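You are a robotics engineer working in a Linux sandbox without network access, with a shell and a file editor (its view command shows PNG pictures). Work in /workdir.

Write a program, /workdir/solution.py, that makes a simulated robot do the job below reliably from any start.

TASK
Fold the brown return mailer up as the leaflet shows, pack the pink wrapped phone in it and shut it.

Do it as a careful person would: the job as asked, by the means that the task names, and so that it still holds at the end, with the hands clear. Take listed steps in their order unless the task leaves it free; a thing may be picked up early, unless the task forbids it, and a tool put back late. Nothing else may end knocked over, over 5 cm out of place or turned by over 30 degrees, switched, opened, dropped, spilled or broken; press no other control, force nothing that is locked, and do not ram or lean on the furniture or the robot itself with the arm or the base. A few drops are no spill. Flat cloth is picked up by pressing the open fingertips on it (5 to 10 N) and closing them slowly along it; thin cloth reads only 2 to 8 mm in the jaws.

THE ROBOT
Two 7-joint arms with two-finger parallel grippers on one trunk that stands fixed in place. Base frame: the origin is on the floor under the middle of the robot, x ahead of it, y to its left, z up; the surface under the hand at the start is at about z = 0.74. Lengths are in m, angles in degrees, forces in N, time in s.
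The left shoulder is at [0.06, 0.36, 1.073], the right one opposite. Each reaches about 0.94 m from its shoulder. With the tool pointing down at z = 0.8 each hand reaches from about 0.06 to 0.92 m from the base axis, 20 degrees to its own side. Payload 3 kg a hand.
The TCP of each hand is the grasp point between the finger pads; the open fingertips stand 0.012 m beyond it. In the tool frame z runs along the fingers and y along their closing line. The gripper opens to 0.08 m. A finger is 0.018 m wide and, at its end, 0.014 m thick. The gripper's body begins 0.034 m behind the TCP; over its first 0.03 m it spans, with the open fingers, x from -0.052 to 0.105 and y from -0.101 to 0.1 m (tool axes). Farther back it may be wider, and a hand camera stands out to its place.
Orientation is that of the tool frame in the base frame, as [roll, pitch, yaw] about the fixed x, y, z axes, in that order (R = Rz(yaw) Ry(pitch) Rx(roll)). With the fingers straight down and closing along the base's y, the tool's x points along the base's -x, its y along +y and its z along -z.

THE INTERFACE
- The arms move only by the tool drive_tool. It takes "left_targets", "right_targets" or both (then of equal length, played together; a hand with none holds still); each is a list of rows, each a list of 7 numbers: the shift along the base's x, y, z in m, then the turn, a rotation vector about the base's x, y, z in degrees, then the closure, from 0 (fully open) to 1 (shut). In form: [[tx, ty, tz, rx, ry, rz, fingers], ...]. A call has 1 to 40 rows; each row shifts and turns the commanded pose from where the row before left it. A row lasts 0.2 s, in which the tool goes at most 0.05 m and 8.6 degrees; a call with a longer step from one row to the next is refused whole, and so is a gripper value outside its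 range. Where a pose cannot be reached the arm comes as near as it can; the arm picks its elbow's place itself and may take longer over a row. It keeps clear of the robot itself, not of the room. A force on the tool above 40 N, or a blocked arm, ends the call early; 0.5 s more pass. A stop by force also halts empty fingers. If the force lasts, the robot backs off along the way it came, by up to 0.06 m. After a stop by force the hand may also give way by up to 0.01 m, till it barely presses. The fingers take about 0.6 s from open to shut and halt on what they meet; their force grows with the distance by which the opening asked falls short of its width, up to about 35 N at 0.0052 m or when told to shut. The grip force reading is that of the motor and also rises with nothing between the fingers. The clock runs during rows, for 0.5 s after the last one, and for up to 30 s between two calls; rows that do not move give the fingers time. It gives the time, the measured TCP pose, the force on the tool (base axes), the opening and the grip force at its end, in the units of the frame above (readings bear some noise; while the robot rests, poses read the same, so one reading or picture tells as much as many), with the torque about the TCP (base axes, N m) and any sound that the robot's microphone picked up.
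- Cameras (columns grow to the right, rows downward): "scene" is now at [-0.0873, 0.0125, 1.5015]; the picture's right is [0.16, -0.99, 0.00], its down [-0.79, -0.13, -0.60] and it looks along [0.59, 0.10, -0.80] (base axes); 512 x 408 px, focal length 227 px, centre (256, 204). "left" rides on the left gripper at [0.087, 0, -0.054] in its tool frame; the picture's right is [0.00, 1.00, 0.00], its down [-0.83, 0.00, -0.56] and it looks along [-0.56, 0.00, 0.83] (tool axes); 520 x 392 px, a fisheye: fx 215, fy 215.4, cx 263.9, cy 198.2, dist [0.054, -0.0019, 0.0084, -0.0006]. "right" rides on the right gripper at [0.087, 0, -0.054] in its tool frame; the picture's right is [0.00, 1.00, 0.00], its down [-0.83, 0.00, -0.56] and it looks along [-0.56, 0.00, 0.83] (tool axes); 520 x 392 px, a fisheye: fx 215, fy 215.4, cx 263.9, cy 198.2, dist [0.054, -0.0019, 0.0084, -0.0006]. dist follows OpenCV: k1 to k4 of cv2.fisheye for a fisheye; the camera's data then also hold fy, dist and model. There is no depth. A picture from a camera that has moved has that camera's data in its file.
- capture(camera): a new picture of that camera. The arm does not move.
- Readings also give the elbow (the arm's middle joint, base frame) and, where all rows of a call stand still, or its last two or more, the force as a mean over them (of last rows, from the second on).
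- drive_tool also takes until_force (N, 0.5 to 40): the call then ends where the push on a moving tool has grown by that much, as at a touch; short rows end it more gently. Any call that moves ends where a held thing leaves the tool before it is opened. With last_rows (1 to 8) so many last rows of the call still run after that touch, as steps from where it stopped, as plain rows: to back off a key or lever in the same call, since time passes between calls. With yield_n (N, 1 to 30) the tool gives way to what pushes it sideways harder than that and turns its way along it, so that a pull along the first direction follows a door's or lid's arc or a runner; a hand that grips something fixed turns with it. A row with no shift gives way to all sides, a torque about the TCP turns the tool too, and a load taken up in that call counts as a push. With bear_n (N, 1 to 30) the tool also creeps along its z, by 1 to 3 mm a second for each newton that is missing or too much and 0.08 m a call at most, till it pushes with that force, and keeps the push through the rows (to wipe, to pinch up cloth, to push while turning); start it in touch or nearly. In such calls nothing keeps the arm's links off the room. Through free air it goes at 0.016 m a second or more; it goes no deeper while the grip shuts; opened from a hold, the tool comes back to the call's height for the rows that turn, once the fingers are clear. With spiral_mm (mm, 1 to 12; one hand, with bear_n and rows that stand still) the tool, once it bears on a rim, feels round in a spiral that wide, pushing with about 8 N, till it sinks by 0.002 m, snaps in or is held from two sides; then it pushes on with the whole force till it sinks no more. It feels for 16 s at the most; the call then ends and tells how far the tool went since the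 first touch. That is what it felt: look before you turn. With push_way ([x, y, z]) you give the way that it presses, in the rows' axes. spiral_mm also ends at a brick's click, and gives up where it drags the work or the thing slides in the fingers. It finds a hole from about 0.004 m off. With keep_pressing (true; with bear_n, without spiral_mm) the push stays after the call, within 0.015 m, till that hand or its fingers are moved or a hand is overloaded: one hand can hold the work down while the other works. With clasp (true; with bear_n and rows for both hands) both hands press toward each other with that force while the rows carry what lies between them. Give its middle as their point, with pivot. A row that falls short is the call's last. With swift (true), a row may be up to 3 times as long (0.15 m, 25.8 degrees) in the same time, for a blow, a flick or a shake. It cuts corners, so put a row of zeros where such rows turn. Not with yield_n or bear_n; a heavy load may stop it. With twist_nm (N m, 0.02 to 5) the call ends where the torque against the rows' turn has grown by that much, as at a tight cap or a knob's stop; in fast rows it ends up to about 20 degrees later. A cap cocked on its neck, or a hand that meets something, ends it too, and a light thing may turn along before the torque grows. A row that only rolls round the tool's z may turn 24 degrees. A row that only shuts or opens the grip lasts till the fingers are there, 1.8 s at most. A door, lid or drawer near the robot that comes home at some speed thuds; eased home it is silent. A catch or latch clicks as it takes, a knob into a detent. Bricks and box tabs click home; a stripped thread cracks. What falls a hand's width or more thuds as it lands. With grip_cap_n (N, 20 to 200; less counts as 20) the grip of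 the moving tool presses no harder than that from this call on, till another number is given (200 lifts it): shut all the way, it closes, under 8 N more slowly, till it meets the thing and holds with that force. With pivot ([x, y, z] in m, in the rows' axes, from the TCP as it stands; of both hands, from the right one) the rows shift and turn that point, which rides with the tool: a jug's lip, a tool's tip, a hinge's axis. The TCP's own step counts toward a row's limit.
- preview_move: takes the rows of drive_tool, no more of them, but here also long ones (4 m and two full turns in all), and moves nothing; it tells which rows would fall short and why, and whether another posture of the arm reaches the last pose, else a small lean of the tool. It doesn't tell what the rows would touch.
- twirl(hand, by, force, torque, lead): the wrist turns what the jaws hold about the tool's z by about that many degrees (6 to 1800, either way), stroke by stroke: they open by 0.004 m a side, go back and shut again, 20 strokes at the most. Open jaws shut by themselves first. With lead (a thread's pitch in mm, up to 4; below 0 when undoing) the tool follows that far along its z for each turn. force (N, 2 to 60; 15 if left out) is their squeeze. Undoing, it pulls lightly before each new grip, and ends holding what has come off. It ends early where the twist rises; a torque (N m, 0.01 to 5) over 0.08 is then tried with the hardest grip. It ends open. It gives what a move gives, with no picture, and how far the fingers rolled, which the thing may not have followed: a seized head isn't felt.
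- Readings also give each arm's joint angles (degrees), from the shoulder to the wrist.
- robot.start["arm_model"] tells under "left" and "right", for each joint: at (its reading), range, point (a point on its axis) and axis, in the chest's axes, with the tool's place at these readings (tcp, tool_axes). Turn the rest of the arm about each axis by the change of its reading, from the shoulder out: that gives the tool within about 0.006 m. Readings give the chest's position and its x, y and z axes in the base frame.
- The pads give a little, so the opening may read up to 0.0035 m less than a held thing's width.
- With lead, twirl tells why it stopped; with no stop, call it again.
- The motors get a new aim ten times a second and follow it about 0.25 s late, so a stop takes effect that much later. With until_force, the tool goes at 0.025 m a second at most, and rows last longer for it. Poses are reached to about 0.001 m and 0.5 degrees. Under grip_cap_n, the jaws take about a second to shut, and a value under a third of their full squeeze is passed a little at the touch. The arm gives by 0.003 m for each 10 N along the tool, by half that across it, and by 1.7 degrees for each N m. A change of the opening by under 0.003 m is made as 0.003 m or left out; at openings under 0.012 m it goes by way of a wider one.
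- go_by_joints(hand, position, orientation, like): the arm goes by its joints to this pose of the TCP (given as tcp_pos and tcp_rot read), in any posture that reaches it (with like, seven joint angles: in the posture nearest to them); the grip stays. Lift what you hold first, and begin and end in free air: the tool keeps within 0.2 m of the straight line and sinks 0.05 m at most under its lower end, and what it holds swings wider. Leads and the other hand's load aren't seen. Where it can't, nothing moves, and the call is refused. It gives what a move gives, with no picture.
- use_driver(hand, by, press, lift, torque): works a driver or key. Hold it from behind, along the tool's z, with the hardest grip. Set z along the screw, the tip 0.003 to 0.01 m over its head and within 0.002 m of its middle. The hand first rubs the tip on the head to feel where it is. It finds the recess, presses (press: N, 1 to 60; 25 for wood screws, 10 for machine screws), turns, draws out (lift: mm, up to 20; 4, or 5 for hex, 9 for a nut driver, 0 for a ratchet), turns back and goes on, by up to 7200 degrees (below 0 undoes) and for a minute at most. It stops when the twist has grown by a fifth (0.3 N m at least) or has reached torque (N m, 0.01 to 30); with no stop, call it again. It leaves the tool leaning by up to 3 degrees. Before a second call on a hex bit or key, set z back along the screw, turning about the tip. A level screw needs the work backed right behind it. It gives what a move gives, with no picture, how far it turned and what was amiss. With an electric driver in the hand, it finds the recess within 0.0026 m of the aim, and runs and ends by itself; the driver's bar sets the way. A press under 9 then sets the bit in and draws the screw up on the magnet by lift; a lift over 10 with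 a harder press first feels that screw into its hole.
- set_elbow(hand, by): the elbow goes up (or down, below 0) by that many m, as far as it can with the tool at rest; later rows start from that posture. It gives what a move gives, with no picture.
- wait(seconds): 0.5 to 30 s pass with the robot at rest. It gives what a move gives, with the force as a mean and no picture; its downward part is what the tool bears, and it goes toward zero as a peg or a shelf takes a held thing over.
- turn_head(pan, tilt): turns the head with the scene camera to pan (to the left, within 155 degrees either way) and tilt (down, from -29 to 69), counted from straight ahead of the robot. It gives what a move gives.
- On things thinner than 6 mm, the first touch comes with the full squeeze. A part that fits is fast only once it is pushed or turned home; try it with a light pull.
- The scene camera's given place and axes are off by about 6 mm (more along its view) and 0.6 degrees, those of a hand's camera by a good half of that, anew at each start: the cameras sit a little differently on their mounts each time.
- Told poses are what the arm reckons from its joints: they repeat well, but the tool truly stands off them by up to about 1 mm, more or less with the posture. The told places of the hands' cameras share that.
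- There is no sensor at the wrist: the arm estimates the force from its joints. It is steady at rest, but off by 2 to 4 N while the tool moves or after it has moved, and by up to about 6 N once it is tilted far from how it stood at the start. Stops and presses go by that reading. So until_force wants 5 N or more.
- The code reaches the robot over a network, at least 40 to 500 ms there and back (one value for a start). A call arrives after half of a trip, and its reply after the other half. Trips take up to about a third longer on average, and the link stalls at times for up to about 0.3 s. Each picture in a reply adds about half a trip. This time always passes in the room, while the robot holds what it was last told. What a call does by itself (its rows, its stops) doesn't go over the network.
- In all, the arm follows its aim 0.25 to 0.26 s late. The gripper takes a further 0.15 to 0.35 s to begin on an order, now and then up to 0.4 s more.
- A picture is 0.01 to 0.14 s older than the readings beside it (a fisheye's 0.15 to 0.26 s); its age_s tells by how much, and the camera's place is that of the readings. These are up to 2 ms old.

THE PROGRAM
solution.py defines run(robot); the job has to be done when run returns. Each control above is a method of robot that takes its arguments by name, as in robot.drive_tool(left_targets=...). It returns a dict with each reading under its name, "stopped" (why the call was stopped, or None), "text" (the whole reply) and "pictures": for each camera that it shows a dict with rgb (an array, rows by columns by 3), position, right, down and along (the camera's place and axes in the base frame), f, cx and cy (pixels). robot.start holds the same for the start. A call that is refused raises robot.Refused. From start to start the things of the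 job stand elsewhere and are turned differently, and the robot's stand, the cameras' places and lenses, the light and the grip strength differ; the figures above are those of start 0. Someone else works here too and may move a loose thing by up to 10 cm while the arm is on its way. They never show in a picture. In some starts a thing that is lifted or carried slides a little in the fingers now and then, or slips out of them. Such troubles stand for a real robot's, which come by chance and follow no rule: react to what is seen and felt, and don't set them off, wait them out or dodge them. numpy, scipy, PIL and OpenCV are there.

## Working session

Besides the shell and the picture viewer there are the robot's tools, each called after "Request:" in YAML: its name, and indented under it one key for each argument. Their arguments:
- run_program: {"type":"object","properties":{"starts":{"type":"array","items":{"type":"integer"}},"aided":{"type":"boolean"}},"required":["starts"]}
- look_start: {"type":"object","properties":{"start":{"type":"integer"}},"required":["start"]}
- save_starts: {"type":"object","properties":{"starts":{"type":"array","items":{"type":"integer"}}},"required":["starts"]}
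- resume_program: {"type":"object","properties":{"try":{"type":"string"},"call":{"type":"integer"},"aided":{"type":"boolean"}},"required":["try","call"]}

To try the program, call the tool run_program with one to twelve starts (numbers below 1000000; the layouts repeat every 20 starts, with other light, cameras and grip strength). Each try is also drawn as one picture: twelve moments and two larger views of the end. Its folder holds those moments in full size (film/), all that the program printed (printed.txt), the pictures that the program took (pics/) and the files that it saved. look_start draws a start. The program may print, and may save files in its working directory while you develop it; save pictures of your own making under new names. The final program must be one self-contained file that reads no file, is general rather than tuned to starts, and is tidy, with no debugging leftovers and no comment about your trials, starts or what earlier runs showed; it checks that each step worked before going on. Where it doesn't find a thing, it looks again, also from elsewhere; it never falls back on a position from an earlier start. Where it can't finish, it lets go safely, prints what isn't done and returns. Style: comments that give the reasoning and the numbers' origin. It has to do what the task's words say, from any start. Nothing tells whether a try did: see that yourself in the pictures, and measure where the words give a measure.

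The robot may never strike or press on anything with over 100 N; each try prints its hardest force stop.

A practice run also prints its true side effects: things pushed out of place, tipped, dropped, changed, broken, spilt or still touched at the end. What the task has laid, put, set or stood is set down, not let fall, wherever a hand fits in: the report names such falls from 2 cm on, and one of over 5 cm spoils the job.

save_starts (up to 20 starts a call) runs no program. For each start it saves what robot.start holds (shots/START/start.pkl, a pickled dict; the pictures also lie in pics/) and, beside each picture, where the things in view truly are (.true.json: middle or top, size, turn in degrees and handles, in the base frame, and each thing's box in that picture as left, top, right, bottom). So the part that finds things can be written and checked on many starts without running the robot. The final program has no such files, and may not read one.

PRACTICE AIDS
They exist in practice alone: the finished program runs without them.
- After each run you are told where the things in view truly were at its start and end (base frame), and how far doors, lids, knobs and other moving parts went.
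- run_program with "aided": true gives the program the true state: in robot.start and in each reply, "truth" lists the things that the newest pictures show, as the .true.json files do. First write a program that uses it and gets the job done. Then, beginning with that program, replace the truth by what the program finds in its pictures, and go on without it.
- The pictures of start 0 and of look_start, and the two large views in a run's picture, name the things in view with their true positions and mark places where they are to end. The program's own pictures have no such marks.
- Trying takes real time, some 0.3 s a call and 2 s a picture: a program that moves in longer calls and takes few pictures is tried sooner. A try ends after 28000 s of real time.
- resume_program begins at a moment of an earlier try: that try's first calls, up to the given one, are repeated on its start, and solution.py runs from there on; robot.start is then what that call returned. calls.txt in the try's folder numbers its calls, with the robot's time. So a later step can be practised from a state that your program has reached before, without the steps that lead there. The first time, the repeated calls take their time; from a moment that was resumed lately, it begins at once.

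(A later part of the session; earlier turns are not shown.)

```bash
cd /workdir; cat src/40_poses.py src/50_table.py
```

```text
# ---------------------------------------------------------------------------------------------
# Hand poses for the folds, in the box frame
# ---------------------------------------------------------------------------------------------

LID_CREASE = vec(0, HALF_WIDTH + 0.8, HALF_CARD + BACK_HEIGHT)  # with the back wall at 89 degrees
RIDGE = HALF_CARD + OUTER_HEIGHT  # height of a side wall's upper creases
TRAVEL = 220.0  # at this height the fingertips pass 20 mm over the upright lid and its tuck flap


def outer_face(crease, flat, fold, angle, radius):
    """A point on the outer face of a flap that has turned by angle from flat toward fold."""
    return (crease + radius * (flat * cos(angle) + fold * sin(angle))
            + HALF_CARD * (flat * sin(angle) - fold * cos(angle)))


def beside(point, outward, lean, width):
    """Both fingers side by side along a crease, their inner lower edge at point."""
    return touching(point, leaning(outward, lean, outward), width, -HALF_FINGER)


def one_finger(point, R, width, which, back=False, corner=0.0):
    """The finger that lies toward which has the end of its pad, or of its back, at point."""
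    line = R[:, 1] * np.sign(R[:, 1] @ which)
    return touching(point - line * (width / 2 + FINGER * back), R, width, corner)


def holding(x, y, toward, lean, width):
    """Open fingertips that pin the flat card. 8 mm of overtravel make about 20 N."""
    return touching(vec(x, y, 2 * HALF_CARD - 8.5), leaning(toward, lean, toward), width, HALF_FINGER)


def pinning(pose, height=22):
    return [pose.moved(Z * (height + 9)), pose.moved(Z * 13).slow(8), pose.slow(2.5)]


def sweeping(crease, outward, length, angle, lean, inset, width):
    """Fingers that fold a flap: first its edge rides up their face, then they ride on the flap."""
    if angle + lean < 90:
        point = outer_face(crease, outward, Z, angle, length) - inset * (outward * sin(lean) + Z * cos(lean))
    else:
        point = outer_face(crease, outward, Z, angle, length - inset)
    return beside(point, outward, lean, width)


# The blank can be caged by its tuck and front edges, or by the ends of its side flaps.
CAGES = (((vec(0, HALF_WIDTH + LID_FLAP), Y), (vec(0, -HALF_WIDTH - FRONT_HEIGHT), -Y)),
         ((vec(HALF_LENGTH + SIDE_FLAP, 0), X), (vec(-HALF_LENGTH - SIDE_FLAP, 0), -X)))


def caging(cage, yaw, gap, height):
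    """Both hands at opposite edges of the flat blank. 52 mm straddle the notch and the tabs."""
    edges = sorted(CAGES[cage], key=lambda edge: -(spin(Z, yaw) @ edge[1])[1])
    return {hand: beside(edge + outward * gap + Z * height, outward, 0, 52)
            for hand, (edge, outward) in zip(HANDS, edges)}


def prising(angle, push):
    """A pad pushed against the front edge, lifting base and front wall about the back crease."""
    radius = 2 * HALF_WIDTH + FRONT_HEIGHT - push
    point = vec(25, HALF_WIDTH - radius * cos(angle), 0.8 + radius * sin(angle))
    return one_finger(point, leaning(-Y, 4, -X), 46, -Y)


# The two hands work 22 to 30 mm off the middle on opposite sides, so that their bodies pass.
FRONT_CREASE = vec(-22, 1 - HALF_WIDTH, HALF_CARD)
BACK_CREASE = vec(-30, HALF_WIDTH, HALF_CARD)


def on_front(angle):
    # Over 26 degrees of lean the camera would meet the table, until the wall has risen.
    return sweeping(FRONT_CREASE, -Y, FRONT_HEIGHT, angle, np.interp(angle, (22, 60, 100, 140, 172), (26, 35, 35, 26, 6)),
                    np.interp(angle, (22, 45, 130), (7, 6, 11)), 70)


def on_back(angle, radius=None):
    """The back wall is raised by way of the lid, which stays in line with it."""
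    inset = np.interp(angle, (45, 85, 135), (9, 14, 90)) if radius is None else LID_FLAP - radius
    return sweeping(BACK_CREASE, Y, LID_FLAP, angle, np.interp(angle, (10, 30, 90, 135, 160), (26, 45, 48, 25, 15)),
                    inset, 70)


BACK_HOLD = holding(-160, 0, -X, 22, 72)  # on the near side flap, out of the way of the falling lid


def at_ear(side, wall, out, inward, wall_angle):
    """Shut fingers, laid nearly level to pass under the lid's wing. wall is -1 for the front.

    Their pushing edge is out from the ear's crease along x and inward from it along y.
    """
    height = 23 + HALF_FINGER * sin(58)
    crease = HALF_WIDTH + height / np.tan(np.radians(wall_angle))
    point = vec(side * (EAR_CREASE + out), wall * (crease - inward + FINGER), height)
    return touching(point, leaning(side * X, 58, Z), 0, HALF_FINGER)


def past_ear(side, wall, out, inward):
    """One finger of the open hand, thin enough to press an ear almost flat on its wall."""
    lean, height = (16, 27) if wall > 0 else (3, 12)  # at the back the hand leans away from the lid
    crease = HALF_WIDTH + 0.15 * height  # the walls stand at about 81 degrees by then
    point = vec(side * (EAR_CREASE + out), wall * (crease - inward), height)
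    return one_finger(point, leaning(-Y, lean, -Y), OPEN, -side * X, back=True, corner=-HALF_FINGER * wall)


def ear_hold(side):
    return holding(-100 * side, 0, -Y, 8, 76)


def on_front_wall(x, lean, height, width):
    """Jaws astride the standing front wall, which they will hold at 88 degrees."""
    outward = np.sign(x) * X
    return touching(vec(x, -HALF_WIDTH - 0.7, height), spin(X, 2) @ leaning(outward, lean, outward), width)


def under_side(side, angle):
    return sweeping(vec(side * HALF_LENGTH, -22, HALF_CARD), side * X, SIDE_FLAP, angle,
                    np.interp(angle, (10, 35), (26, 35)), np.interp(angle, (10, 30), (11, 12)), 0)


def raising_side(side, angle):
    """The back of the inner finger bears 10 mm under the side flap's edge."""
    outward, lean = side * X, np.interp(angle, (20, 50, 80), (15, 12, 0))
    edge = outer_face(vec(side * HALF_LENGTH, 0, HALF_CARD), outward, Z, angle, SIDE_FLAP)
    point = edge - 10 * (outward * sin(lean) + Z * cos(lean))
    return one_finger(point, leaning(outward, lean, -Y), 44, -outward, back=True)


def rolling_side(side, angle):
    """The same finger lays the flap's upper part over the ears."""
    radius = TOP_WIDTH + np.interp(angle, (50, 90), (32, 41))
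    point = outer_face(vec(side * HALF_LENGTH, 0, RIDGE), Z, -side * X, angle, radius)
    return one_finger(point, upright(-Y), 44, -side * X, back=True)


def astride_side(side, x, height, width):
    """Jaws astride the side wall, the inner finger's pad at x."""
    return one_finger(vec(side * x, 0, height), upright(-Y), width, -side * X)


def on_lid_top(side, lid, width, above=0):
    """Jaws over the flat tuck flap, down to the lid, at the end whose wing is to be folded."""
    pose = touching(LID_CREASE + vec(55 * side, 0, LID_DEPTH - 2 + above), leaning(-side * X, 4, -side * X), width)
    return pose.turned(spin(X, lid), LID_CREASE)


def at_wing(side, point, width, back=False):
    """The hand comes in nearly level from the side, astride the upright lid's edge."""
    return one_finger(LID_CREASE + point + Z * 70.5, leaning(side * X, 70, -Z), width, -Y, back, -HALF_FINGER)


def folding_wing(side, angle, radius, width=50):
    """The front finger pushes the wing round with its back, and past 90 degrees with its pad."""
    return at_wing(side, outer_face(side * WING_CREASE * X, side * X, -Y, angle, radius), width, angle <= 90)


def folding_tuck(side, angle, radius):
    """As for a wing, from above, by the hand that is not at that side's wing."""
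    point = outer_face(LID_CREASE + vec(25 * side, 0, LID_DEPTH), Z, -Y, angle, radius)
    return one_finger(point, upright(-side * X), 50, -Y, angle <= 90)


def drawing_lid(lid, tuck, gap=-1.5):
    """Fingertips on the bent tuck flap, 8 mm past its crease, draw the lid forward and down."""
    R = leaning(-Y, np.clip(lid - 35, 0, 28), -Y)
    up, back = spin(X, lid) @ Z, spin(X, lid) @ Y
    normal = spin(X, lid + tuck) @ Y
    point = outer_face(LID_CREASE + LID_DEPTH * up, up, -back, tuck, 8)
    return touching(point + normal * (gap + HALF_FINGER * abs(R[:, 0] @ normal)), R, 60)


def before_tuck(point):
    return beside(point, -Y, 28, 60)


def on_tuck(opening, angle, radius=29):
    """The fingers on the tuck flap, bent by angle, of a lid that stands that far open."""
    along, down = spin(X, 90 - opening) @ Z, -spin(X, 90 - opening) @ Y
    return before_tuck(outer_face(LID_CREASE + LID_DEPTH * along, along, down, angle, radius))


def hooking(hand, opening, lean=36, width=59):
    """One finger behind the back wall, the other on the lid, so that the pushes balance."""
    reach = width * cos(lean) - 1.2
    point = LID_CREASE + vec(0, -reach, reach * np.tan(np.radians(opening)) + HALF_CARD / cos(opening))
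    return one_finger(point, leaning(Y, lean, -OUTWARD[hand] * X), width, -Y)


def on_phone(phone, camera, width=OPEN, height=10):
    """Jaws across the phone, in the frame in which it is given."""
    return touching(phone.middle + Z * height, upright(camera), width)


def hand_at(side):
    """With the box facing the robot, its +x end lies to the robot's right."""
    return RIGHT if side > 0 else LEFT


# ---------------------------------------------------------------------------------------------
# The table: where there is room, and how to get the blank there
# ---------------------------------------------------------------------------------------------

BLANK_MIDDLE = vec(0, 50)  # of the smallest circle round the flat blank; its weight acts near it
BLANK = lowest(rim(flat_blank(0, 0, 0, 0))[0], 20)


class Needs(NamedTuple):
    """What a stretch of work takes, in the box frame."""

    yaw: float
    card: np.ndarray  # points that the card will occupy
    hands: list  # (hand, pose) at their farthest
    borne: list  # places that need the table under them

    def points(self):
        return lowest(np.vstack([self.card] + [hand_points(pose) for _, pose in self.hands])) @ spin(Z, self.yaw).T


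def arm_margin(hand, pose, origins):
    """How far a pose, shifted by each origin, is within what the arm can do."""
    # The wrist's centre lies 207 mm behind the TCP and 88 mm off the tool's axis; it can be
    # 215 to 700 mm from the shoulder. The robot keeps its TCP over 215 mm ahead of its own axis.
    flange = origins + pose.p - 207 * pose.R[:, 2] - SHOULDERS[hand]
    axial = flange @ pose.R[:, 2]
    wrist = np.hypot(axial, np.sqrt(np.maximum((flange ** 2).sum(-1) - axial ** 2, 0)) - 88)
    return np.minimum.reduce([700 - wrist, wrist - 215, origins[:, 0] + pose.p[0] - 215])


class Table:
    """A map from above, of how far each place is from other things and from the table's edge."""

    CELL = 5.0
    CORNER, FAR_CORNER = vec(0, -750), vec(1200, 900)

    def __init__(self, views, height):
        self.shape = tuple(np.round((self.FAR_CORNER - self.CORNER) / self.CELL).astype(int)[1::-1] + 1)
        self.cells = block_points(self.CORNER, self.FAR_CORNER, self.CELL).reshape(*self.shape, 3)
        places = self.cells + Z * height
        # A thing hides the table behind it from one camera, but seldom from all.
        blue = np.zeros(self.shape, bool)
        for view in views:
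            blue |= view.sample(np.where(view.hidden, 1, view.brown), view.pixels(places), 1.0) < 0.25
        blue = ndimage.binary_opening(blue, np.ones((3, 3)))
        labels, count = ndimage.label(blue)
        if not count:
            raise Snag("the table is not found")
        sizes = np.bincount(labels[blue])
        top = np.argwhere(sizes[labels] * blue > 0.05 * sizes.max())[:, ::-1].astype(np.int32)
        self.top = cv2.fillConvexPoly(np.zeros(self.shape, np.uint8), cv2.convexHull(top), 1) > 0
        self.inside = self.signed_distance(self.top)
        self.things = ~blue & (self.inside > 15)  # the edge itself is ragged in the pictures

    def signed_distance(self, mask):
        return (ndimage.distance_transform_edt(mask) - ndimage.distance_transform_edt(~mask)) * self.CELL

    def index(self, points):
        cell = np.round((points[..., :2] - self.CORNER[:2]) / self.CELL).astype(int)
        return np.clip(cell[..., 1], 0, self.shape[0] - 1), np.clip(cell[..., 0], 0, self.shape[1] - 1)

    def distance_from(self, points):
        clear = np.ones(self.shape, bool)
        clear[self.index(points)] = False
        return ndimage.distance_transform_edt(clear) * self.CELL

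    def disregard(self, outlines, margin):
        """Take things of the job, given by convex outlines, off the map."""
        mask = np.zeros(self.shape, np.uint8)
        for outline in outlines:
            cv2.fillConvexPoly(mask, cv2.convexHull(np.column_stack(self.index(outline)[::-1]).astype(np.int32)), 1)
        self.things &= ndimage.distance_transform_edt(mask == 0) * self.CELL > margin
        labels, _ = ndimage.label(self.things)
        self.things &= np.bincount(labels.ravel())[labels] > 12  # smaller specks are glints and fringes
        self.room = self.signed_distance(~self.things)
        # What stands tall, like a leaflet, hides the table up to its far edge. The rest are trays.
        at_far_edge = self.things & (self.inside[self.index(self.cells + 45 * X)] < 0)
        self.headroom = self.signed_distance(~(np.isin(labels, labels[at_far_edge]) & self.things))

    def margin(self, needs, origins):
        """The least clearance, support or reach to spare, with the box frame at each origin."""
        points, turn = needs.points(), spin(Z, needs.yaw)
        cells, height = self.index(origins[:, None] + points), points[:, 2]
        # Trays are under 30 mm high. Easels lean back by over 0.3 of their height.
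        margins = [np.maximum(self.room[cells], height - 30).min(1), (self.headroom[cells] + 0.3 * height).min(1)]
        margins += [self.inside[self.index(origins + turn @ place)] for place in needs.borne]
        margins += [arm_margin(hand, pose.turned(turn), origins) for hand, pose in needs.hands]
        return np.min(margins, axis=0)

    def best_spot(self, needs, liked):
        origins = liked + square(200, 10)
        margin = self.margin(needs, origins)
        best = np.argmax(np.minimum(margin, 18) - 0.04 * np.linalg.norm(origins - liked, axis=1))
        if margin[best] < -5:
            raise Snag("there is no room on the table to work")
        return origins[best]


def wall_needs():
    """Raising the front and back walls, the lid pointing to the robot's left."""
    hands = [(RIGHT, on_front(20).moved(-25 * Y)), (LEFT, on_back(5).moved(25 * Y)), (RIGHT, BACK_HOLD),
             (RIGHT, prising(0, 0)), (LEFT, on_back(125))]
    # The side flaps sweep a circle when the blank is turned afterwards.
    circle = np.array([spin(Z, -angle) @ vec(x, y) for angle in range(0, 91, 6)
                       for x in (-187, 187) for y in (-46, 46)])
    return Needs(0, np.vstack([BLANK, circle]), hands, [vec(-160, -50), vec(-160, 50), vec(0, 100), vec(60, -60)])


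def side_needs():
    """Folding the ears and side walls and packing, the front wall facing the robot."""
    hands = [(RIGHT, on_phone(Phone(vec(0, 0), 0), X))]
    for side in SIDES:
        worker, holder = hand_at(side), hand_at(-side)
        hands += [(worker, under_side(side, 16).moved(side * 25 * X)), (worker, at_ear(side, 1, 58, -20, 85)),
                  (worker, past_ear(side, 1, 34, 20)), (worker, raising_side(side, 22).moved(side * 15 * X)),
                  (holder, ear_hold(side)), (holder, on_front_wall(-56 * side, 27, 27, 48))]
    card = block_points(vec(-191, -55), vec(191, 55), 20)
    turning = np.array([spin(Z, angle) @ vec(187, y) for angle in range(0, 91, 6) for y in (-46, 46)])
    return Needs(-90, np.vstack([card, turning]), hands, [vec(x, y) for x in (-160, 160) for y in (-60, 60)])


def lid_needs():
    """Creasing the wings and the tuck flap, and shutting the lid."""
    hands = [(RIGHT, on_tuck(30, 45).moved(-50 * Y)), (LEFT, hooking(LEFT, 30).moved(30 * Y))]
    hands += [(hand_at(side), folding_wing(side, -20, 24).moved(side * 40 * X)) for side in SIDES]
    hands += [(LEFT, on_lid_top(1, -35, 60, 50)), (RIGHT, on_lid_top(-1, -15, 60, 50))]
    card = block_points(vec(-96, -55), vec(96, 55), 20)
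    return Needs(-90, card, hands, [vec(x, y) for x in (-100, 100) for y in (-80, 60)])


def plan_slide(table, state, goal):
    """The cheapest way to slide the flat blank to goal, at yaw 0, with changes of cage.

    Returns the first cage, the poses (x, y, yaw) for it, and the poses of the whole way.
    """
    spacing, half, yaws = 15.0, 16, np.arange(0, 360, 7.5)
    size = 2 * half + 1
    middles = goal + BLANK_MIDDLE + square(half * spacing, spacing)
    toll = np.full((len(CAGES), len(yaws), size, size), np.inf)
    for cage, turn in np.ndindex(toll.shape[:2]):
        axes, poses = spin(Z, yaws[turn]), caging(cage, yaws[turn], 8, 1)
        # The hands stay side by side within 55 degrees, or one arm would reach over the other.
        if abs((axes @ poses[LEFT].R[:, 0])[1]) > cos(55):
            borne = list(BLANK_MIDDLE + square(35, 70))
            margin = table.margin(Needs(yaws[turn], BLANK, list(poses.items()), borne), middles - axes @ BLANK_MIDDLE)
            toll[cage, turn] = 1 + (np.maximum(20 - margin, 0) / 5).reshape(size, size) ** 2
    toll[..., [0, -1], :] = toll[..., [0, -1]] = np.inf
    # In mm of way: a change of cage, 7.5 degrees of turn, a cell along x or y.
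    moves = [(0, 1, 300)] + [(axis, by, length) for axis, length in ((1, 20), (2, 15), (3, 15)) for by in (1, -1)]
    cost = np.full(toll.shape, np.inf)
    cost[0, 0, half, half] = 0
    while True:
        options = np.array([np.roll(cost, -by, axis) + length * toll for axis, by, length in moves])
        if not (options.min(0) < cost).any():
            break
        cost = np.minimum(cost, options.min(0))
    middle = vec(state["x"], state["y"]) + spin(Z, state["yaw"]) @ BLANK_MIDDLE
    cell = np.clip(np.round((middle - goal - BLANK_MIDDLE)[:2] / spacing).astype(int) + half, 1, size - 2)
    turn = int(round(state["yaw"] / 7.5)) % len(yaws)
    first = int(np.argmin((cost + 100 * toll)[:, turn, cell[0], cell[1]]))
    node = [first, turn, *cell]
    if toll[tuple(node)] > 37:  # 10 mm into another thing
        raise Snag("there is no room for the fingers at the blank's edges")
    way, length = [np.r_[middle[:2], state["yaw"]]], None
    while cost[tuple(node)] > 0:
        axis, by, _ = moves[np.argmin(options[(slice(None), *node)])]
        node[axis] = (node[axis] + by) % toll.shape[axis]
        if axis == 0 and length is None:
            length = len(way)
        way.append(np.r_[middles[node[2] * size + node[3], :2], way[-1][2] + wrap(yaws[node[1]] - way[-1][2])])
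    way.append(np.r_[(goal + BLANK_MIDDLE)[:2], way[-1][2] - wrap(way[-1][2])])
    way = np.array([np.r_[pose[:2] - (spin(Z, pose[2]) @ BLANK_MIDDLE)[:2], pose[2]] for pose in way])
    # Round the lattice's corners off, keeping both ends.
    stretch = ndimage.uniform_filter1d(np.pad(way[:length], ((1, 1), (0, 0)), "edge"), 3, axis=0, mode="nearest")
    return first, stretch, way


def plan_parking(table, phone, swept):
    """The nearest place for the phone off the swept ground, where the right hand can get at it."""
    away = table.distance_from(swept)
    origins = phone.middle + square(400, 10)
    best = None
    for yaw in range(150, 301, 30):  # the hand's camera toward the robot or its right
        lying = Phone(vec(0, 0), 0)
        needs = Needs(yaw, lying.outline(), [(RIGHT, on_phone(lying, X))], [vec(-70, 0), vec(70, 0)])
        gap = away[table.index(origins[:, None] + Phone(vec(0, 0), yaw).outline())].min(1)
        margin = np.minimum(table.margin(needs, origins), gap - 10)
        merit = np.minimum(margin, 20) - 0.02 * np.linalg.norm(origins - phone.middle, axis=1)
        if best is None or merit.max() > best[0]:
            best = merit.max(), margin[merit.argmax()], Phone(origins[merit.argmax()], yaw)
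    if best[1] < 0:
        raise Snag("there is no room to put the phone aside")
    return best[2]
```

```bash
cd /workdir; cat src/60_watch.py
```

```text
# ---------------------------------------------------------------------------------------------
# Keeping track of the mailer and the phone
# ---------------------------------------------------------------------------------------------

# In the base frame: over the leaflets' 265 mm, and out of the head camera's view of the work.
REST = {hand: Pose(vec(430, 380 * OUTWARD[hand], 335), upright(OUTWARD[hand] * Y), OPEN) for hand in HANDS}
PLACE = {"x": 15.0, "y": 15.0, "yaw": 6.0}  # prior standard deviations of the mailer's pose
CAMERAS = ("scene", LEFT, RIGHT)
HEAD_PAN, HEAD_TILT = 8, 56  # toward the middle of both arms' reach


def lookouts(swing):
    """Both hands over the mailer, their cameras swung from the outside toward the robot."""
    cameras = {hand: spin(Z, OUTWARD[hand] * swing) @ Y * OUTWARD[hand] for hand in HANDS}
    return {hand: Pose(vec(0, 160 * OUTWARD[hand], TRAVEL), leaning(camera, 12, camera), OPEN)
            for hand, camera in cameras.items()}


def apart(state, other):
    """How far two poses of the mailer differ; a degree counts as 3 mm, as at its rim."""
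    return max(np.hypot(state["x"] - other["x"], state["y"] - other["y"]), 3 * abs(wrap(state["yaw"] - other["yaw"])))


class Watch:
    """Finds the mailer and the phone, and keeps the arms' frame on the mailer."""

    def __init__(self, robot):
        self.robot, self.arms = robot, Arms(robot)
        self.mounts = {camera: np.zeros(6) for camera in CAMERAS}
        self.table = self.box = self.phone = None
        self.loose = set()  # the creases that may have turned since the last look
        self.views = []

    def capture(self, cameras=CAMERAS):
        hands = {hand: self.arms.reading(hand) for hand in HANDS}
        self.views = [View(camera, self.robot.capture(camera=camera)["pictures"][camera], hands, self.mounts)
                      for camera in cameras]
        return self.views

    def believe(self, state):
        self.box = state
        self.arms.set_frame(state["x"], state["y"], state["yaw"])

    def expect(self, angles):
        """Note what a step should make of these creases, for the next look to check."""
        self.box = dict(self.box, **angles)
        self.loose |= set(angles)

    def fly(self, targets):
        """Straight up, across over the lid, and straight down.

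        The robot moves its joints as little as it can, so the elbows drift by up to 70 degrees on
        such a way. They are swung out again between its stages.
        """
        arms = self.arms
        up = {hand: arms.aimed(hand).at_least(TRAVEL) for hand in targets}
        over = {hand: target.at_least(TRAVEL) for hand, target in targets.items()}
        stages = [up, over, targets]
        if max(up[hand].away_from(over[hand]) for hand in targets) > 150:
            stages.insert(1, {hand: up[hand].halfway_to(over[hand]) for hand in targets})
        for stage in stages:
            if stage is over or max(pose.away_from(arms.aimed(hand)) for hand, pose in stage.items()) > 1:
                for hand in targets:
                    arms.swing_elbow(hand, ELBOWS[hand], 14)
                arms.reach({hand: [pose] for hand, pose in stage.items()})

    def fly_in_base(self, targets):
        self.fly({hand: self.arms.to_frame(hand, pose.moved(Z * self.arms.table[hand]))
                  for hand, pose in targets.items()})

    def rest(self, hands=HANDS):
        self.fly_in_base({hand: REST[hand] for hand in hands})

    def look_out(self, swing):
        poses = lookouts(swing)
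        middle = rim(self.box)[0].mean(0)
        origin = self.table.best_spot(Needs(0, np.zeros((0, 3)), list(poses.items()), []),
                                      vec(max(middle[0], 400), middle[1]))
        self.fly_in_base({hand: pose.moved(origin) for hand, pose in poses.items()})
        return self.capture()

    def survey(self):
        """Find the blank, the phone and the free part of the table, and calibrate the cameras."""
        arms = self.arms
        # The hands may start over a leaflet, so they draw back before they turn.
        arms.set_frame(0, 0, 0)
        arms.reach({hand: [arms.aimed(hand)._replace(p=vec(430, arms.aimed(hand).p[1], 335)), REST[hand]]
                    for hand in HANDS})
        wide = self.find_blank()
        near = self.look_out(0)
        self.believe(fit(near, self.box, PLACE).state)
        self.feel_table()
        near += self.look_out(90)
        for mount in self.mounts.values():
            mount[:] = 0
        height = np.mean(list(arms.table.values()))
        result = fit(wide + near, dict(self.box, z=height), PLACE, (10, 7, 5, 3, 3, 3, 3), calibrate=True)
        if result.support() < 0.7:
            raise Snag("the blank was moved while it was being measured")
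        self.believe(result.state)
        self.map_table(wide + near)

    def find_blank(self):
        views, height = [], self.arms.table[LEFT]
        for pan in (HEAD_PAN, 40, -25):
            self.arms.take(self.robot.turn_head(pan=pan, tilt=HEAD_TILT))
            views += self.capture()
            table = Table(views, height)
            cells = table.cells[::2, ::2][table.things[::2, ::2]]
            cells = cells[views[-3].sample(views[-3].evidence, views[-3].pixels(cells + Z * height)[None])[0] > 0]
            if not len(cells):
                continue
            # The blank fits into its own outline fairly well in three ways, so its edges must decide.
            guesses = [search(views, flat_blank(0, 0, 0, height), cells, sector + np.arange(-12, 13, 6))
                       for sector in range(0, 360, 30)]
            state = max((fit(views, guess, PLACE, (10, 10, 7, 5)) for guess in guesses), key=Fit.support).state
            result = fit(views, state, PLACE, (10, 7, 5, 3, 3, 3), calibrate=True)
            self.phone = find_phone(views, height)
            if result.support() > 0.6 and self.phone:
                self.believe(result.state)
                self.map_table(views)
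                return views
        raise Snag("the flat mailer and the phone are not both to be seen")

    def map_table(self, views):
        self.table = Table(views, self.box["z"])
        self.table.disregard(np.split(rim(self.box)[0], RIM_STARTS), 12)
        self.table.disregard([self.phone.outline()], 20)

    def feel_table(self):
        """Each arm errs by a millimetre, a third of the card's edge; so each touches the card."""
        arms = self.arms
        # On the base and the lid, or on the two side flaps, whichever lie more side by side.
        pair = (vec(0, -40), vec(0, 180)) if abs(cos(self.box["yaw"])) > 0.7 else (vec(-120, 0), vec(120, 0))
        poses = {}
        for hand, point in zip(HANDS, sorted(pair, key=lambda point: -(arms.axes @ point)[1])):
            outward = np.sign(point - np.mean(pair, axis=0))
            poses[hand] = touching(point + 2 * HALF_CARD * Z, leaning(outward, 8, outward), 0, HALF_FINGER)
        self.hover({hand: pose.moved(Z * 60) for hand, pose in poses.items()})
        arms.move({hand: [pose.moved(Z * 20).slow(20)] for hand, pose in poses.items()})
        for height in np.arange(7.5, -16, -2.5):
            arms.move({hand: [pose.moved(Z * height).slow(4)] for hand, pose in poses.items()}, still=1)
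            felt = {hand: arms.actual(hand).p[2] - pose.p[2] for hand, pose in poses.items()}
            if min(felt.values()) > height + 2:
                for hand in HANDS:
                    arms.table[hand] += felt[hand] + PAD_GIVE
                return
        raise Snag("the fingers do not meet the card")

    def locate(self, views):
        """Fit the mailer from where it should be, or else from ever farther round about."""
        spread = dict(PLACE, **{crease: 15.0 if crease in self.loose else 2.0 for crease in CREASES})
        loose = [crease for crease in CREASES if crease in self.loose]
        for reach, sectors in ((40, [0]), (140, [0, -30, 30]), (210, range(0, 360, 30))):
            guesses = [search(views, self.box, square(reach, reach / 14), sector + np.arange(-12, 13, 3))
                       for sector in sectors]
            state = max((fit(views, guess, PLACE, (10, 7)) for guess in guesses), key=Fit.support).state
            result = fit(views, scan(views, state, loose), spread)
            if result.support() > 0.7:
                return result
        return None

    def look(self):
        for swing in (0, 60):
            result = self.locate(self.look_out(swing))
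            if result:
                self.believe(result.state)
                self.loose.clear()
                self.phone = find_phone(self.views, self.box["z"]) or self.phone
                return
        raise Snag("the mailer is not to be seen where it should be")

    def seek_phone(self):
        """With the right hand high and out of the way; the head turns back afterwards."""
        self.rest([RIGHT])
        for pan in (HEAD_PAN, -25, 40):
            self.arms.take(self.robot.turn_head(pan=pan, tilt=HEAD_TILT))
            phone = find_phone(self.capture(), self.box["z"])
            if phone:
                break
        self.arms.take(self.robot.turn_head(pan=HEAD_PAN, tilt=HEAD_TILT))
        if phone is None:
            raise Snag("the phone is not to be seen")
        return phone

    def hover(self, targets, **elbows):
        """Fly from high up to just short of the card, and set the elbows for the work there."""
        self.fly(targets)
        for hand in targets:
            self.arms.swing_elbow(hand, elbows.get(hand, ELBOWS[hand]), 6)

    def approach(self, targets, **elbows):
        """Hover, and make sure from close by that the mailer is still there."""
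        self.hover(targets, **elbows)
        result = fit(self.capture(), self.box, dict(x=3.0, y=3.0, yaw=1.0), (7, 5, 3, 3))
        if result.support() < 0.5 or apart(result.state, self.box) > 6:
            raise Snag("the mailer has been moved")
        self.believe(result.state)

    def carry(self, poses, way, speed, turn):
        """Take hands that hold the mailer along poses (x, y, yaw) of it, at mm and degrees a row."""
        places = [np.array([self.box["x"], self.box["y"], self.box["yaw"]])]
        for place in way:
            change = place - places[-1]
            change[2] = wrap(change[2])
            count = int(np.ceil(max(np.hypot(*change[:2]) / speed, abs(change[2]) / turn)))
            places += list(places[-1] + np.outer(np.arange(1, count + 1) / max(count, 1), change))
        self.arms.set_frame(0, 0, 0)
        self.box = dict(self.box, **dict(zip(PLACE, places[-1])))
        try:
            self.arms.move({hand: [pose.turned(spin(Z, yaw)).moved(vec(x, y)) for x, y, yaw in places]
                            for hand, pose in poses.items()})
        finally:
            self.believe(self.box)
```

```bash
cd /workdir; cat src/70_job.py src/90_run.py
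```

```text
# ---------------------------------------------------------------------------------------------
# The job
# ---------------------------------------------------------------------------------------------

# Card springs back: a crease bent to 124 degrees keeps 62, one held at 148 for 15 s keeps 87.
WALL_PRESS = 148
WALL_HOLD_TIME = 15
WING_HOLD_TIME = 17
PHONE_LIFT = 32  # over the trays, and no higher, in case the phone slips
PACKED = vec(10, 0, 2 * HALF_CARD)  # off the middle, away from the hand that steadies the box


def ears_of(side):
    return [named("front ear", side), named("back ear", side)]


def strips_of(side):
    return [named(part, side) for part in ("outer", "top", "inner")]


class Job(Watch):
    def __init__(self, robot):
        super().__init__(robot)
        self.undone = "find the mailer and the phone"
        self.spots = []  # (needs, origin) of the stretches of work still to come
        self.latched = set()

    def run(self):
        self.until("find the mailer and the phone", lambda: self.spots, self.plan, look=False)
        self.until("slide the blank to a free spot", self.in_place, self.slide, tries=7)
        self.until("raise the front wall", lambda: self.box["front"] > 78, self.raise_front)
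        self.until("raise the back wall", lambda: self.box["back"] > 78, self.raise_back)
        self.spots.pop(0)
        self.until("turn the box to face the robot", self.in_place, self.turn)
        for side in SIDES:
            self.until("fold the ears in", lambda: min(self.box[ear] for ear in ears_of(side)) > 72,
                       lambda: self.fold_ears(side))
        for side in SIDES:
            self.until("roll the side walls over", lambda: self.side_done(side), lambda: self.fold_side(side))
        self.until("pack the phone", self.packed, self.pack)
        self.spots.pop(0)
        for side in SIDES:
            self.until("fold the lid's wings", lambda: self.box[named("wing", side)] > 88,
                       lambda: self.fold_wing(side))
        self.until("shut the lid", self.shut, self.close)

    def until(self, what, done, step, tries=4, look=True):
        """Do a step and look at the result, till it is as it should be."""
        self.undone = what
        for _ in range(tries):
            if done():
                return
            try:
                step()
            except (Snag, self.robot.Refused) as snag:
                print(f"Trying again to {what}: {snag}")
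                self.let_go()
            if look:
                self.look()
        if not done():
            raise Snag("it does not work after several tries")

    def let_go(self):
        """Loosen the jaws, draw the fingers straight back and rise, from whatever they were at."""
        arms = self.arms
        for hand in HANDS:
            for _ in range(2):
                try:
                    arms.resync(hand)
                    if arms.aimed(hand).p[2] < TRAVEL - 5:
                        arms.grip(hand, min(arms.width(hand) + 14, OPEN))
                        back = arms.aimed(hand).backed(55).slow(12)
                        arms.go(hand, [back, back.at_least(TRAVEL).slow(25)])
                    break
                except Snag:
                    continue

    # Getting things into place

    def plan(self):
        self.survey()
        # Where the arms have room on all sides and reach best.
        liked = (wall_needs(), vec(450, 110)), (side_needs(), vec(465, 60)), (lid_needs(), vec(430, 90))
        self.spots = [(needs, self.table.best_spot(needs, place)) for needs, place in liked]

    def goal(self):
        needs, origin = self.spots[0]
        return dict(x=origin[0], y=origin[1], yaw=needs.yaw)

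    def in_place(self):
        return apart(self.box, self.goal()) < 15

    def clear_phone(self, way=()):
        """Put the phone aside if it lies where card or fingers will go. Tells whether it did."""
        swept = [BLANK @ spin(Z, yaw).T + vec(x, y) for x, y, yaw in way]
        for needs, origin in self.spots:
            points = needs.points()
            swept.append(points[points[:, 2] < PHONE_HEIGHT + 15] + origin)
        swept = np.vstack(swept)
        if self.table.distance_from(swept)[self.table.index(self.phone.outline())].min() > 20:
            return False
        place = plan_parking(self.table, self.phone, swept)
        self.pick_phone()
        self.arms.set_frame(0, 0, 0)
        self.lay_phone([], on_phone(place, spin(Z, place.yaw) @ X, 0))
        self.phone = place
        self.believe(self.box)
        return True

    def pick_phone(self):
        arms = self.arms
        arms.set_frame(0, 0, 0)
        try:
            for _ in range(4):
                # Of the two ways round, the one with the camera toward the robot or its right.
                along = spin(Z, self.phone.yaw) @ X
                grasp = on_phone(self.phone, along * np.sign(along @ (spin(Z, 235) @ X)))
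                self.fly({RIGHT: grasp.moved(Z * 75)})
                seen = find_phone(self.capture([RIGHT]), self.box["z"])
                if seen is None:
                    self.phone = self.seek_phone()
                    continue
                moved = np.linalg.norm(seen.middle - self.phone.middle) + abs(wrap(2 * (seen.yaw - self.phone.yaw))) / 2
                self.phone = seen
                if moved < 10:
                    break
            else:
                raise Snag("the phone does not stay where it was seen")
            along = spin(Z, self.phone.yaw) @ X
            grasp = on_phone(self.phone, along * np.sign(along @ grasp.R[:, 0]))
            arms.go(RIGHT, [grasp.moved(Z * 25).slow(25), grasp.slow(10)])
            arms.grip(RIGHT, 0)
            if not self.holds_phone():
                raise Snag("the phone is not in the jaws")
            arms.go(RIGHT, [grasp.jaws(0).moved(Z * PHONE_LIFT).slow(10)])
        finally:
            self.believe(self.box)

    def holds_phone(self):
        return abs(self.arms.width(RIGHT) - PHONE_WIDTH) < 8

    def lay_phone(self, way, place):
        """Carry the phone that way to its place; if the arm can't, back to where it lay."""
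        arms = self.arms
        way = [pose.slow(20) for pose in (arms.aimed(RIGHT), *way, place.moved(Z * PHONE_LIFT))]
        try:
            arms.go(RIGHT, way[1:])
        except Snag:
            if self.holds_phone():
                corners = np.array([pose.p for pose in way])
                off = np.linalg.norm(corners - arms.aimed(RIGHT).p, axis=1)
                passed = np.argmin(off[:-1] + off[1:] - np.linalg.norm(np.diff(corners, axis=0), axis=1))
                arms.go(RIGHT, way[passed::-1])
                self.set_phone_down(way[0].moved(-PHONE_LIFT * Z))
            raise
        if not self.holds_phone():
            raise Snag("the phone has slipped out of the jaws")
        self.set_phone_down(place)

    def set_phone_down(self, place):
        arms = self.arms
        arms.go(RIGHT, [place.moved(Z * 8).slow(10), place.slow(3)])
        arms.grip(RIGHT, PHONE_WIDTH + 7)
        arms.go(RIGHT, [arms.aimed(RIGHT).moved(Z * 50).slow(10)])

    def slide(self):
        """Cage the flat blank between both hands' fingertips and slide it."""
        cage, stretch, way = plan_slide(self.table, self.box, self.spots[0][1])
        if self.clear_phone(way):
            return
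        yaw = self.box["yaw"]
        # Pressed with about 7 N, the edges cling and rise with the fingers. The blank then sags
        # between them like a bow, whose spring takes up the arms' errors.
        wide, tight, low, raised, loose = (caging(cage, yaw, *at) for at in
                                           ((8, 1), (-2, 1), (-2.5, 7), (-3.8, 14), (8, 5)))
        self.approach({hand: wide[hand].moved(Z * 70) for hand in HANDS})
        self.arms.move({hand: descent(wide[hand]) for hand in HANDS})
        self.arms.move({hand: [pose[hand].slow(3) for pose in (tight, low, raised)] for hand in HANDS})
        self.carry(raised, stretch, 8, 2)
        self.arms.move({hand: [low[hand].slow(4), loose[hand].slow(4), loose[hand].moved(Z * 40)] for hand in HANDS})

    def turn(self):
        """Lead the box by the top of its upright lid."""
        if self.clear_phone():
            return
        top = on_panel(self.box, "tuck", 0, TUCK_DEPTH)
        pinch = Pose(top - 8 * Z, upright(X), 50)
        self.rest([LEFT])
        self.approach({RIGHT: pinch.moved(Z * 45)})
        self.arms.go(RIGHT, [pinch.slow(15)])
        self.arms.grip(RIGHT, 0)
        self.lead(RIGHT, 15)
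        self.arms.grip(RIGHT, 50)
        self.arms.go(RIGHT, [self.arms.aimed(RIGHT).moved(Z * 45)])

    def lead(self, hand, lift):
        """Slide the box to its spot with the hand that holds it, that end lifted off the table."""
        held = self.arms.aimed(hand)
        self.arms.go(hand, [held.moved(Z * lift).slow(5)])
        self.carry({hand: held.moved(Z * lift)}, [list(self.goal().values())], 10, 6)
        self.arms.go(hand, [held.slow(4)])

    # The front and back walls

    def raise_front(self):
        if apart(self.box, self.goal()) > 35:
            return self.slide()
        if self.clear_phone():
            return
        arms, begun = self.arms, self.box["front"]
        hold = holding(22, 16, Y, 24, 64).moved(-Z)
        pin, edge, start = holding(22, 82, Y, 24, 64).moved(1.5 * Z), prising(0, -6), max(20, begun - 12)
        self.approach({LEFT: pin.moved(Z * 60), RIGHT: edge.moved(Z * 60)})
        self.expect({"front": 87, "base": 10, "back": 0, **{named("front ear", side): -10 for side in SIDES}})
        if begun < 15:
            # No finger gets under flat card. So the front edge is prised up, about the back crease,
            # till that crease keeps a bend that leaves the edge in the air.
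            arms.move({LEFT: pinning(pin), RIGHT: descent(edge)})
            arms.go(RIGHT, [prising(0, 0).slow(3), prising(0, 4.3).slow(1.5)]
                    + [prising(angle, 4.3) for angle in (0, 1, 3, *range(6, 43, 4))]
                    + [prising(*at) for at in ((37, 4.3), (31, 4), (25, 3), (20, 1.5), (17, -1), (17, -12))])
            ramp = on_front(20)
            arms.go(RIGHT, [ramp.moved(vec(0, -25, 25)), ramp.moved(-25 * Y), ramp.slow(8)])
            arms.go(LEFT, [pin.moved(Z * 13).slow(5), pin.moved(Z * 40)] + pinning(hold, 20))
        else:
            arms.go(RIGHT, [on_front(start).moved(vec(0, -25, 60)), on_front(start).moved(-25 * Y)])
            arms.go(LEFT, pinning(hold, 60))
            arms.go(RIGHT, [on_front(start).slow(8)])
        arms.go(RIGHT, [on_front(angle) for angle in steps(start, 140, 6)])
        arms.go(LEFT, [hold.moved(Z * 13).slow(5), hold.moved(vec(0, 60, 60))])
        self.press_wall(RIGHT, FRONT_CREASE, -Y, WALL_PRESS + 5)
        arms.go(RIGHT, [on_front(angle) for angle in range(144, 69, -6)] + [on_front(70).moved(vec(0, -20, 40))])

    def press_wall(self, hand, crease, outward, angle):
        """Press a wall down to that angle, by the fingertips' measured height, and let it set."""
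        arms = self.arms
        pose = beside(outer_face(crease, outward, Z, angle, 34), outward, 16, 70)
        depth = 0
        for _ in range(8):
            arms.go(hand, [pose.moved(-Z * depth).slow(2)], still=1)
            short = arms.actual(hand).p[2] - pose.p[2]
            if short < 0.7 or arms.force(hand)[2] > 28:
                break
            depth += min(3, short + 1)
        arms.go(hand, [pose.moved(-1.5 * Z).slow(4)])
        arms.wait(WALL_HOLD_TIME)

    def raise_back(self):
        arms, begun = self.arms, self.box["back"] + self.box["base"]
        start = max(5, begun - (3 if begun < 30 else 10))
        behind = on_back(start).moved(25 * Y)
        self.approach({LEFT: behind.moved(Z * 60), RIGHT: BACK_HOLD.moved(Z * 90)}, right=-10)
        self.expect({"back": 87, "base": 0, "front": self.box["front"], "lid": 0, "tuck": 0,
                     **{named(part, side): 0 for part in ("back ear", "wing") for side in SIDES}})
        arms.move({LEFT: [behind.slow(20)], RIGHT: pinning(BACK_HOLD)})
        arms.go(LEFT, [on_back(start).slow(8)] + [on_back(angle) for angle in steps(start, 125, 5)])
        # The fingers slide down to the wall itself, lest the lid's crease give way instead.
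        down = zip((128, 131, 134, 136, 137, 138), (96, 84, 72, 60, 48, 36))
        arms.move({LEFT: [on_back(*at) for at in down],
                   RIGHT: [BACK_HOLD.moved(Z * 13).slow(5), BACK_HOLD.moved(vec(-40, 0, 60))]})
        self.press_wall(LEFT, BACK_CREASE, Y, WALL_PRESS + 2)
        up = zip(range(148, 81, -6), (36, 38, 42, 48, 56, 66, 78, 92, 108, 126, 146, 165))
        arms.go(LEFT, [on_back(*at) for at in up] + [on_back(80).moved(vec(0, 20, 30))])

    # The ears and the side walls

    def fold_ears(self, side):
        if apart(self.box, self.goal()) > 35:
            return self.turn()
        if self.clear_phone():
            return
        arms, worker, holder = self.arms, hand_at(side), hand_at(-side)
        walls = {-1: self.box["front"], 1: self.box["back"]}
        ears = dict(zip(walls, (self.box[ear] for ear in ears_of(side))))
        hold, aside = ear_hold(side), past_ear(side, -1, 60, 0).moved(Z * 100)
        self.approach({worker: aside, holder: hold.moved(Z * 100)}, right=0 if worker == RIGHT else 35)
        self.expect({**dict.fromkeys(ears_of(side), 85), "front": 80, "back": 80})
        arms.go(holder, pinning(hold, 60))
        # Shut fingers sweep an ear round and in, till it keeps about 60 degrees.
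        round_and_in = ((33, 10), (28, 28), (17, 43), (0, 46), (-11, 46), (20, 46))
        flat = [wall for wall in walls if ears[wall] < 45]
        if flat:
            clear = at_ear(side, -1, 58, 0, 85).moved(vec(side * 20, -20, 90))
            arms.go(worker, [clear])
            for wall in flat:
                behind = min(0, 46 * sin(ears[wall])) - 16
                arms.go(worker, [at_ear(side, wall, 58, behind, walls[wall]), at_ear(side, wall, 33, behind, walls[wall])]
                        + [at_ear(side, wall, *at, walls[wall]).slow(10) for at in round_and_in]
                        + [at_ear(side, wall, 58, 46, walls[wall])])
            arms.go(worker, [clear, aside])
        # One finger then presses it back almost onto its wall, so that it keeps a right angle.
        arms.go(worker, [past_ear(side, -1, 34, 20).moved(Z * 40)])
        for wall in walls:
            arms.go(worker, [past_ear(side, wall, 34, 20)]
                    + [past_ear(side, wall, *at).slow(10) for at in ((0, 24), (-18, 25), (-28, 16), (-31, 8))], still=2)
            arms.go(worker, [past_ear(side, wall, *at).slow(12) for at in ((-22, 22), (0, 26), (34, 24))])
        arms.move({worker: [past_ear(side, 1, 64, 44).moved(Z * 100)],
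                   holder: [hold.moved(Z * 13).slow(5), hold.moved(Z * 70), hold.moved(vec(-60 * side, -30, 130))]})

    def side_done(self, side):
        return side in self.latched and self.box[named("outer", side)] > 80

    def fold_side(self, side):
        if apart(self.box, self.goal()) > 35:
            return self.turn()
        if self.clear_phone():
            return
        arms, worker, holder = self.arms, hand_at(side), hand_at(-side)
        outward, begun = side * X, self.box[named("outer", side)]
        pinch, ramp = on_front_wall(-56 * side, 27, 27, 48), under_side(side, 16)
        self.approach({holder: pinch.moved(vec(-30 * side, -10, 110)), worker: ramp.moved(40 * outward + 100 * Z)},
                      right=30 if worker == RIGHT else 45)
        self.expect({**dict.fromkeys(strips_of(side), 90), "front": 88, "back": 88, "lid": 0})
        self.latched.discard(side)
        arms.go(holder, [pinch.moved(Z * 35), pinch.slow(12)])
        arms.grip(holder, 0)
        pinch = pinch.jaws(0)
        if begun < 15:
            # Tipped back by its front wall, the box lifts the side flap off the table; a sloping
            # finger goes under the flap, and the box is set down again.
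            arms.go(worker, [ramp.moved(25 * outward + 25 * Z), ramp.moved(25 * outward).slow(8)])
            tipped = [pinch.turned(spin(X, -angle), vec(0, HALF_WIDTH + 1)) for angle in (0, 3, 8, 14, 20, 26)]
            arms.go(holder, tipped)
            arms.go(worker, [ramp.slow(8)])
            arms.go(holder, tipped[::-1] + [pinch.moved(-1.5 * Z)])
            arms.go(worker, [under_side(side, angle) for angle in (19, *range(24, 66, 5), 58, 50, 42, 34)]
                    + [under_side(side, 34).moved(30 * outward + 10 * Z)])
        if not self.latched:
            self.straighten_back(side)
        self.roll_over(side)
        arms.grip(holder, 40)
        arms.go(holder, [arms.aimed(holder).backed(45).slow(15)])

    def straighten_back(self, side):
        """The ears have pushed the back wall out; a push on the lid brings it upright again."""
        hand = hand_at(side)

        def behind_lid(y, z):
            return touching(vec(60 * side, y + FINGER + HALF_CARD, z), leaning(side * X, 10, side * X), 0)

        self.arms.go(hand, [self.arms.aimed(hand).at_least(TRAVEL), behind_lid(135, 205), behind_lid(135, 162),
                            behind_lid(38, 162).slow(15)], still=1)
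        self.arms.go(hand, [behind_lid(75, 162), behind_lid(75, 205), behind_lid(0, 205).moved(side * 140 * X)])

    def roll_over(self, side):
        arms, hand, clicks = self.arms, hand_at(side), self.arms.clicks
        first = raising_side(side, 26)
        arms.go(hand, [first.moved(vec(30 * side, 0, 40)), first.moved(side * 15 * X)])
        arms.go(hand, [raising_side(side, angle) for angle in (26, *steps(26, 90, 6))]
                + [rolling_side(side, angle) for angle in range(10, 91, 10)])
        # Astride the wall, the inner finger takes the inner strip down and draws it to the wall.
        arms.go(hand, [astride_side(side, 59, 38, 44).slow(5), astride_side(side, 61, 26, 36).slow(5)])
        for x, height in ((66, 18), (70.5, 13.5), (75, 10.5), (79, 8.5)):
            arms.go(hand, [astride_side(side, x, height, 95.5 - x).slow(4)], still=1)
        # The tab takes its slot only within a millimetre, so the jaws narrow by halves of one.
        for width in np.arange(11.5, 8.4, -0.5):
            if arms.clicks > clicks:
                break
            arms.go(hand, [astride_side(side, 90.2 - 8, 12, 16)], still=1)
            arms.go(hand, [astride_side(side, 90.2 - width / 2, height, width) for height in (12, 12, 12, 10, 8)], still=1)
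        arms.grip(hand, 26)
        arms.go(hand, [arms.aimed(hand).moved(Z * 58).slow(10)])
        # A press of about 14 N on the ridge seats the tab.
        ridge = touching(vec(95 * side, -8, RIDGE + HALF_CARD), upright(-Y), 0)
        arms.go(hand, [ridge.moved(Z * 14)], still=3)
        arms.go(hand, [ridge.moved(Z * 2).slow(6), ridge.moved(-6 * Z).slow(2)], still=1)
        arms.go(hand, [ridge.moved(Z * 22), ridge.moved(vec(80 * side, 0, 80))])
        if arms.clicks > clicks:
            self.latched.add(side)
            self.loose -= set(strips_of(side)[1:])

    # The phone and the lid

    def packed(self):
        offset = self.arms.axes.T @ (self.phone.middle - self.arms.origin)
        return abs(offset[0]) < 30 and abs(offset[1]) < 28

    def pack(self):
        arms = self.arms
        pinch = on_front_wall(-58, 36, 31, 44)
        self.approach({LEFT: pinch.moved(Z * 70)})
        arms.go(LEFT, [pinch.moved(Z * 35), pinch.slow(12)])
        arms.grip(LEFT, 0)
        self.pick_phone()
        # The hand is wider than the box: it comes in over the front wall and pushes the lid back.
        self.expect({"lid": -30})
        place = on_phone(Phone(PACKED, 0), X, 0)
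        round_the_box = [place.moved(vec(230, arms.aimed(RIGHT).p[1], 29)), place.moved(vec(230, -105, 29))]
        over_the_wall = [place.moved(vec(5, y, z)) for y, z in ((-105, 29), (-105, 47), (0, 47))]
        self.lay_phone(round_the_box[int(arms.aimed(RIGHT).p[1] < 0):] + over_the_wall, place)
        arms.go(RIGHT, [place.jaws(None).moved(at).slow(15) for at in (vec(0, -60, 70), vec(120, -80, 120))])
        self.spots[0] = self.spots[-1]
        self.lead(LEFT, 3)
        arms.grip(LEFT, 36)
        arms.go(LEFT, [arms.aimed(LEFT).backed(45).slow(15), arms.aimed(LEFT).moved(vec(-100, -10, 110))])

    def fold_wing(self, side):
        """One hand holds the lid upright; the other folds the wing round and pinches it flat."""
        arms, worker, holder = self.arms, hand_at(side), hand_at(-side)
        lid = self.box["back"] + self.box["lid"] - 89
        with_tuck = side == SIDES[-1] and self.box["tuck"] < 45
        behind = folding_wing(side, -20, 24)
        self.approach({holder: on_lid_top(side, lid, 60, 60), worker: behind.moved(vec(110 * side, -30, 40))})
        self.expect({named("wing", side): 100, "lid": -10, **({"tuck": 60} if with_tuck else {})})
        arms.go(holder, [on_lid_top(side, lid, 60).slow(12)])
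        arms.grip(holder, 0)
        arms.go(holder, [on_lid_top(side, angle, 0, -0.5) for angle in steps(lid, 0, 4)])
        # The finger's back pushes farther and farther out, so that the other finger clears the lid.
        round_to = [folding_wing(side, angle, np.interp(angle, (30, 50, 60, 90), (24, 27, 29, 40)))
                    for angle in range(-10, 91, 10)]
        arms.go(worker, [behind.moved(side * 40 * X), behind] + round_to
                + [folding_wing(side, angle, 26) for angle in range(100, 141, 10)] + [folding_wing(side, 145, 28, 30)]
                + [at_wing(side, vec(side * x, -out), width) for x, out, width in ((52, 15, 24), (50, 12, 16))])
        arms.go(worker, [at_wing(side, vec(side * 50, -4.5), 6).jaws(0)], still=3)
        pinched = arms.reply["t"]
        arms.grip(holder, 40)
        arms.go(holder, [on_lid_top(side, 0, 50, 50)])
        if with_tuck:
            self.fold_tuck(side)
        arms.wait(np.clip(WING_HOLD_TIME - (arms.reply["t"] - pinched), 0.5, 30))
        # The jaws open wider than the wing is long, or its edge would jam on the pad as that leaves.
        off = [at_wing(side, vec(side * x, -42), 72) for x in (50, 100, 150)]
        arms.go(worker, [off[0].slow(1.5), off[1].slow(12), off[2].moved(Z * 28)])

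    def fold_tuck(self, side):
        """While the other hand's pinch on the wing holds the lid."""
        hand, behind = hand_at(-side), folding_tuck(side, -18, 33)
        round_to = [folding_tuck(side, angle, np.interp(angle, (40, 60, 90), (32, 35, 45))) for angle in range(-10, 91, 10)]
        self.arms.go(hand, [behind.moved(Z * 25), behind] + round_to
                     + [folding_tuck(side, angle, 31) for angle in range(100, 126, 5)], still=2)
        free = folding_tuck(side, 90.5, 31)
        self.arms.go(hand, [folding_tuck(side, angle, 31) for angle in (115, 105, 95)]
                     + [free.moved(Z * 25), free.moved(Z * 70)])

    def shut(self):
        return self.box["back"] + self.box["lid"] > 174

    def close(self):
        arms, pusher, hook = self.arms, RIGHT, LEFT
        lid, tuck = self.box["back"] + self.box["lid"] - 89, self.box["tuck"]
        over = drawing_lid(lid, tuck, 10)
        self.rest([hook])
        self.approach({pusher: over.moved(Z * 50)}, right=-20)
        self.expect({"lid": 91, "tuck": 90, **{named("wing", side): 92 for side in SIDES}})
        arms.go(pusher, [over.slow(10)] + [drawing_lid(angle, tuck).slow(8) for angle in (lid, *steps(lid, 60, 5))])
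        # The other hand takes the lid over; the pusher will slide the box 5 mm back against it.
        grip = hooking(hook, 30).moved(5 * Y)
        arms.go(hook, [grip.moved(vec(-160, 50, 160)), grip.moved(vec(-60, 50, 70)), grip.moved(vec(0, 30, 40)),
                       grip.moved(vec(0, 4, 6)), grip.slow(3)])
        shifted = arms.origin + arms.axes @ (5 * Y)
        self.believe(dict(self.box, x=shifted[0], y=shifted[1]))
        arms.move({pusher: [arms.aimed(pusher).moved(vec(0, -12, 8)), on_tuck(30, 45, 32)],
                   hook: [hooking(hook, 30).moved(-1.5 * Z).slow(2)]})
        arms.go(pusher, [on_tuck(30, angle) for angle in (55, 65, 75, 85, 95, 102, 108, 112)])
        # The tuck flap, held bent past a right angle, goes in behind the front wall.
        for opening, y, z in ((26, -39, 61), (22, -41, 58), (18, -44, 57), (15, -46.5, 57)):
            arms.move({hook: [hooking(hook, opening).moved(-2 * Z).slow(2)], pusher: [before_tuck(vec(0, y, z)).slow(2)]})
        arms.go(pusher, [before_tuck(vec(0, -60, 60)).slow(5), before_tuck(vec(0, -120, 100))])
        home = hooking(hook, 0, 12, 72)
        arms.go(hook, [hooking(hook, *at).moved(-2.5 * Z).slow(3) for at in ((10, 28, 62), (5, 20, 66), (0, 12, 72))]
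                + [home.moved(-4 * Z).slow(2)], still=2)
        arms.go(hook, [home.moved(vec(0, 3, 10)).slow(3), home.moved(vec(0, 3, 60))])


def run(robot):
    job = Job(robot)
    try:
        job.run()
    except (Snag, robot.Refused) as snag:
        job.let_go()
        print(f"Not done: could not {job.undone} ({snag}), nor do the steps after it.")
        return
    print("The mailer is folded, with the phone in it, and shut.")
```

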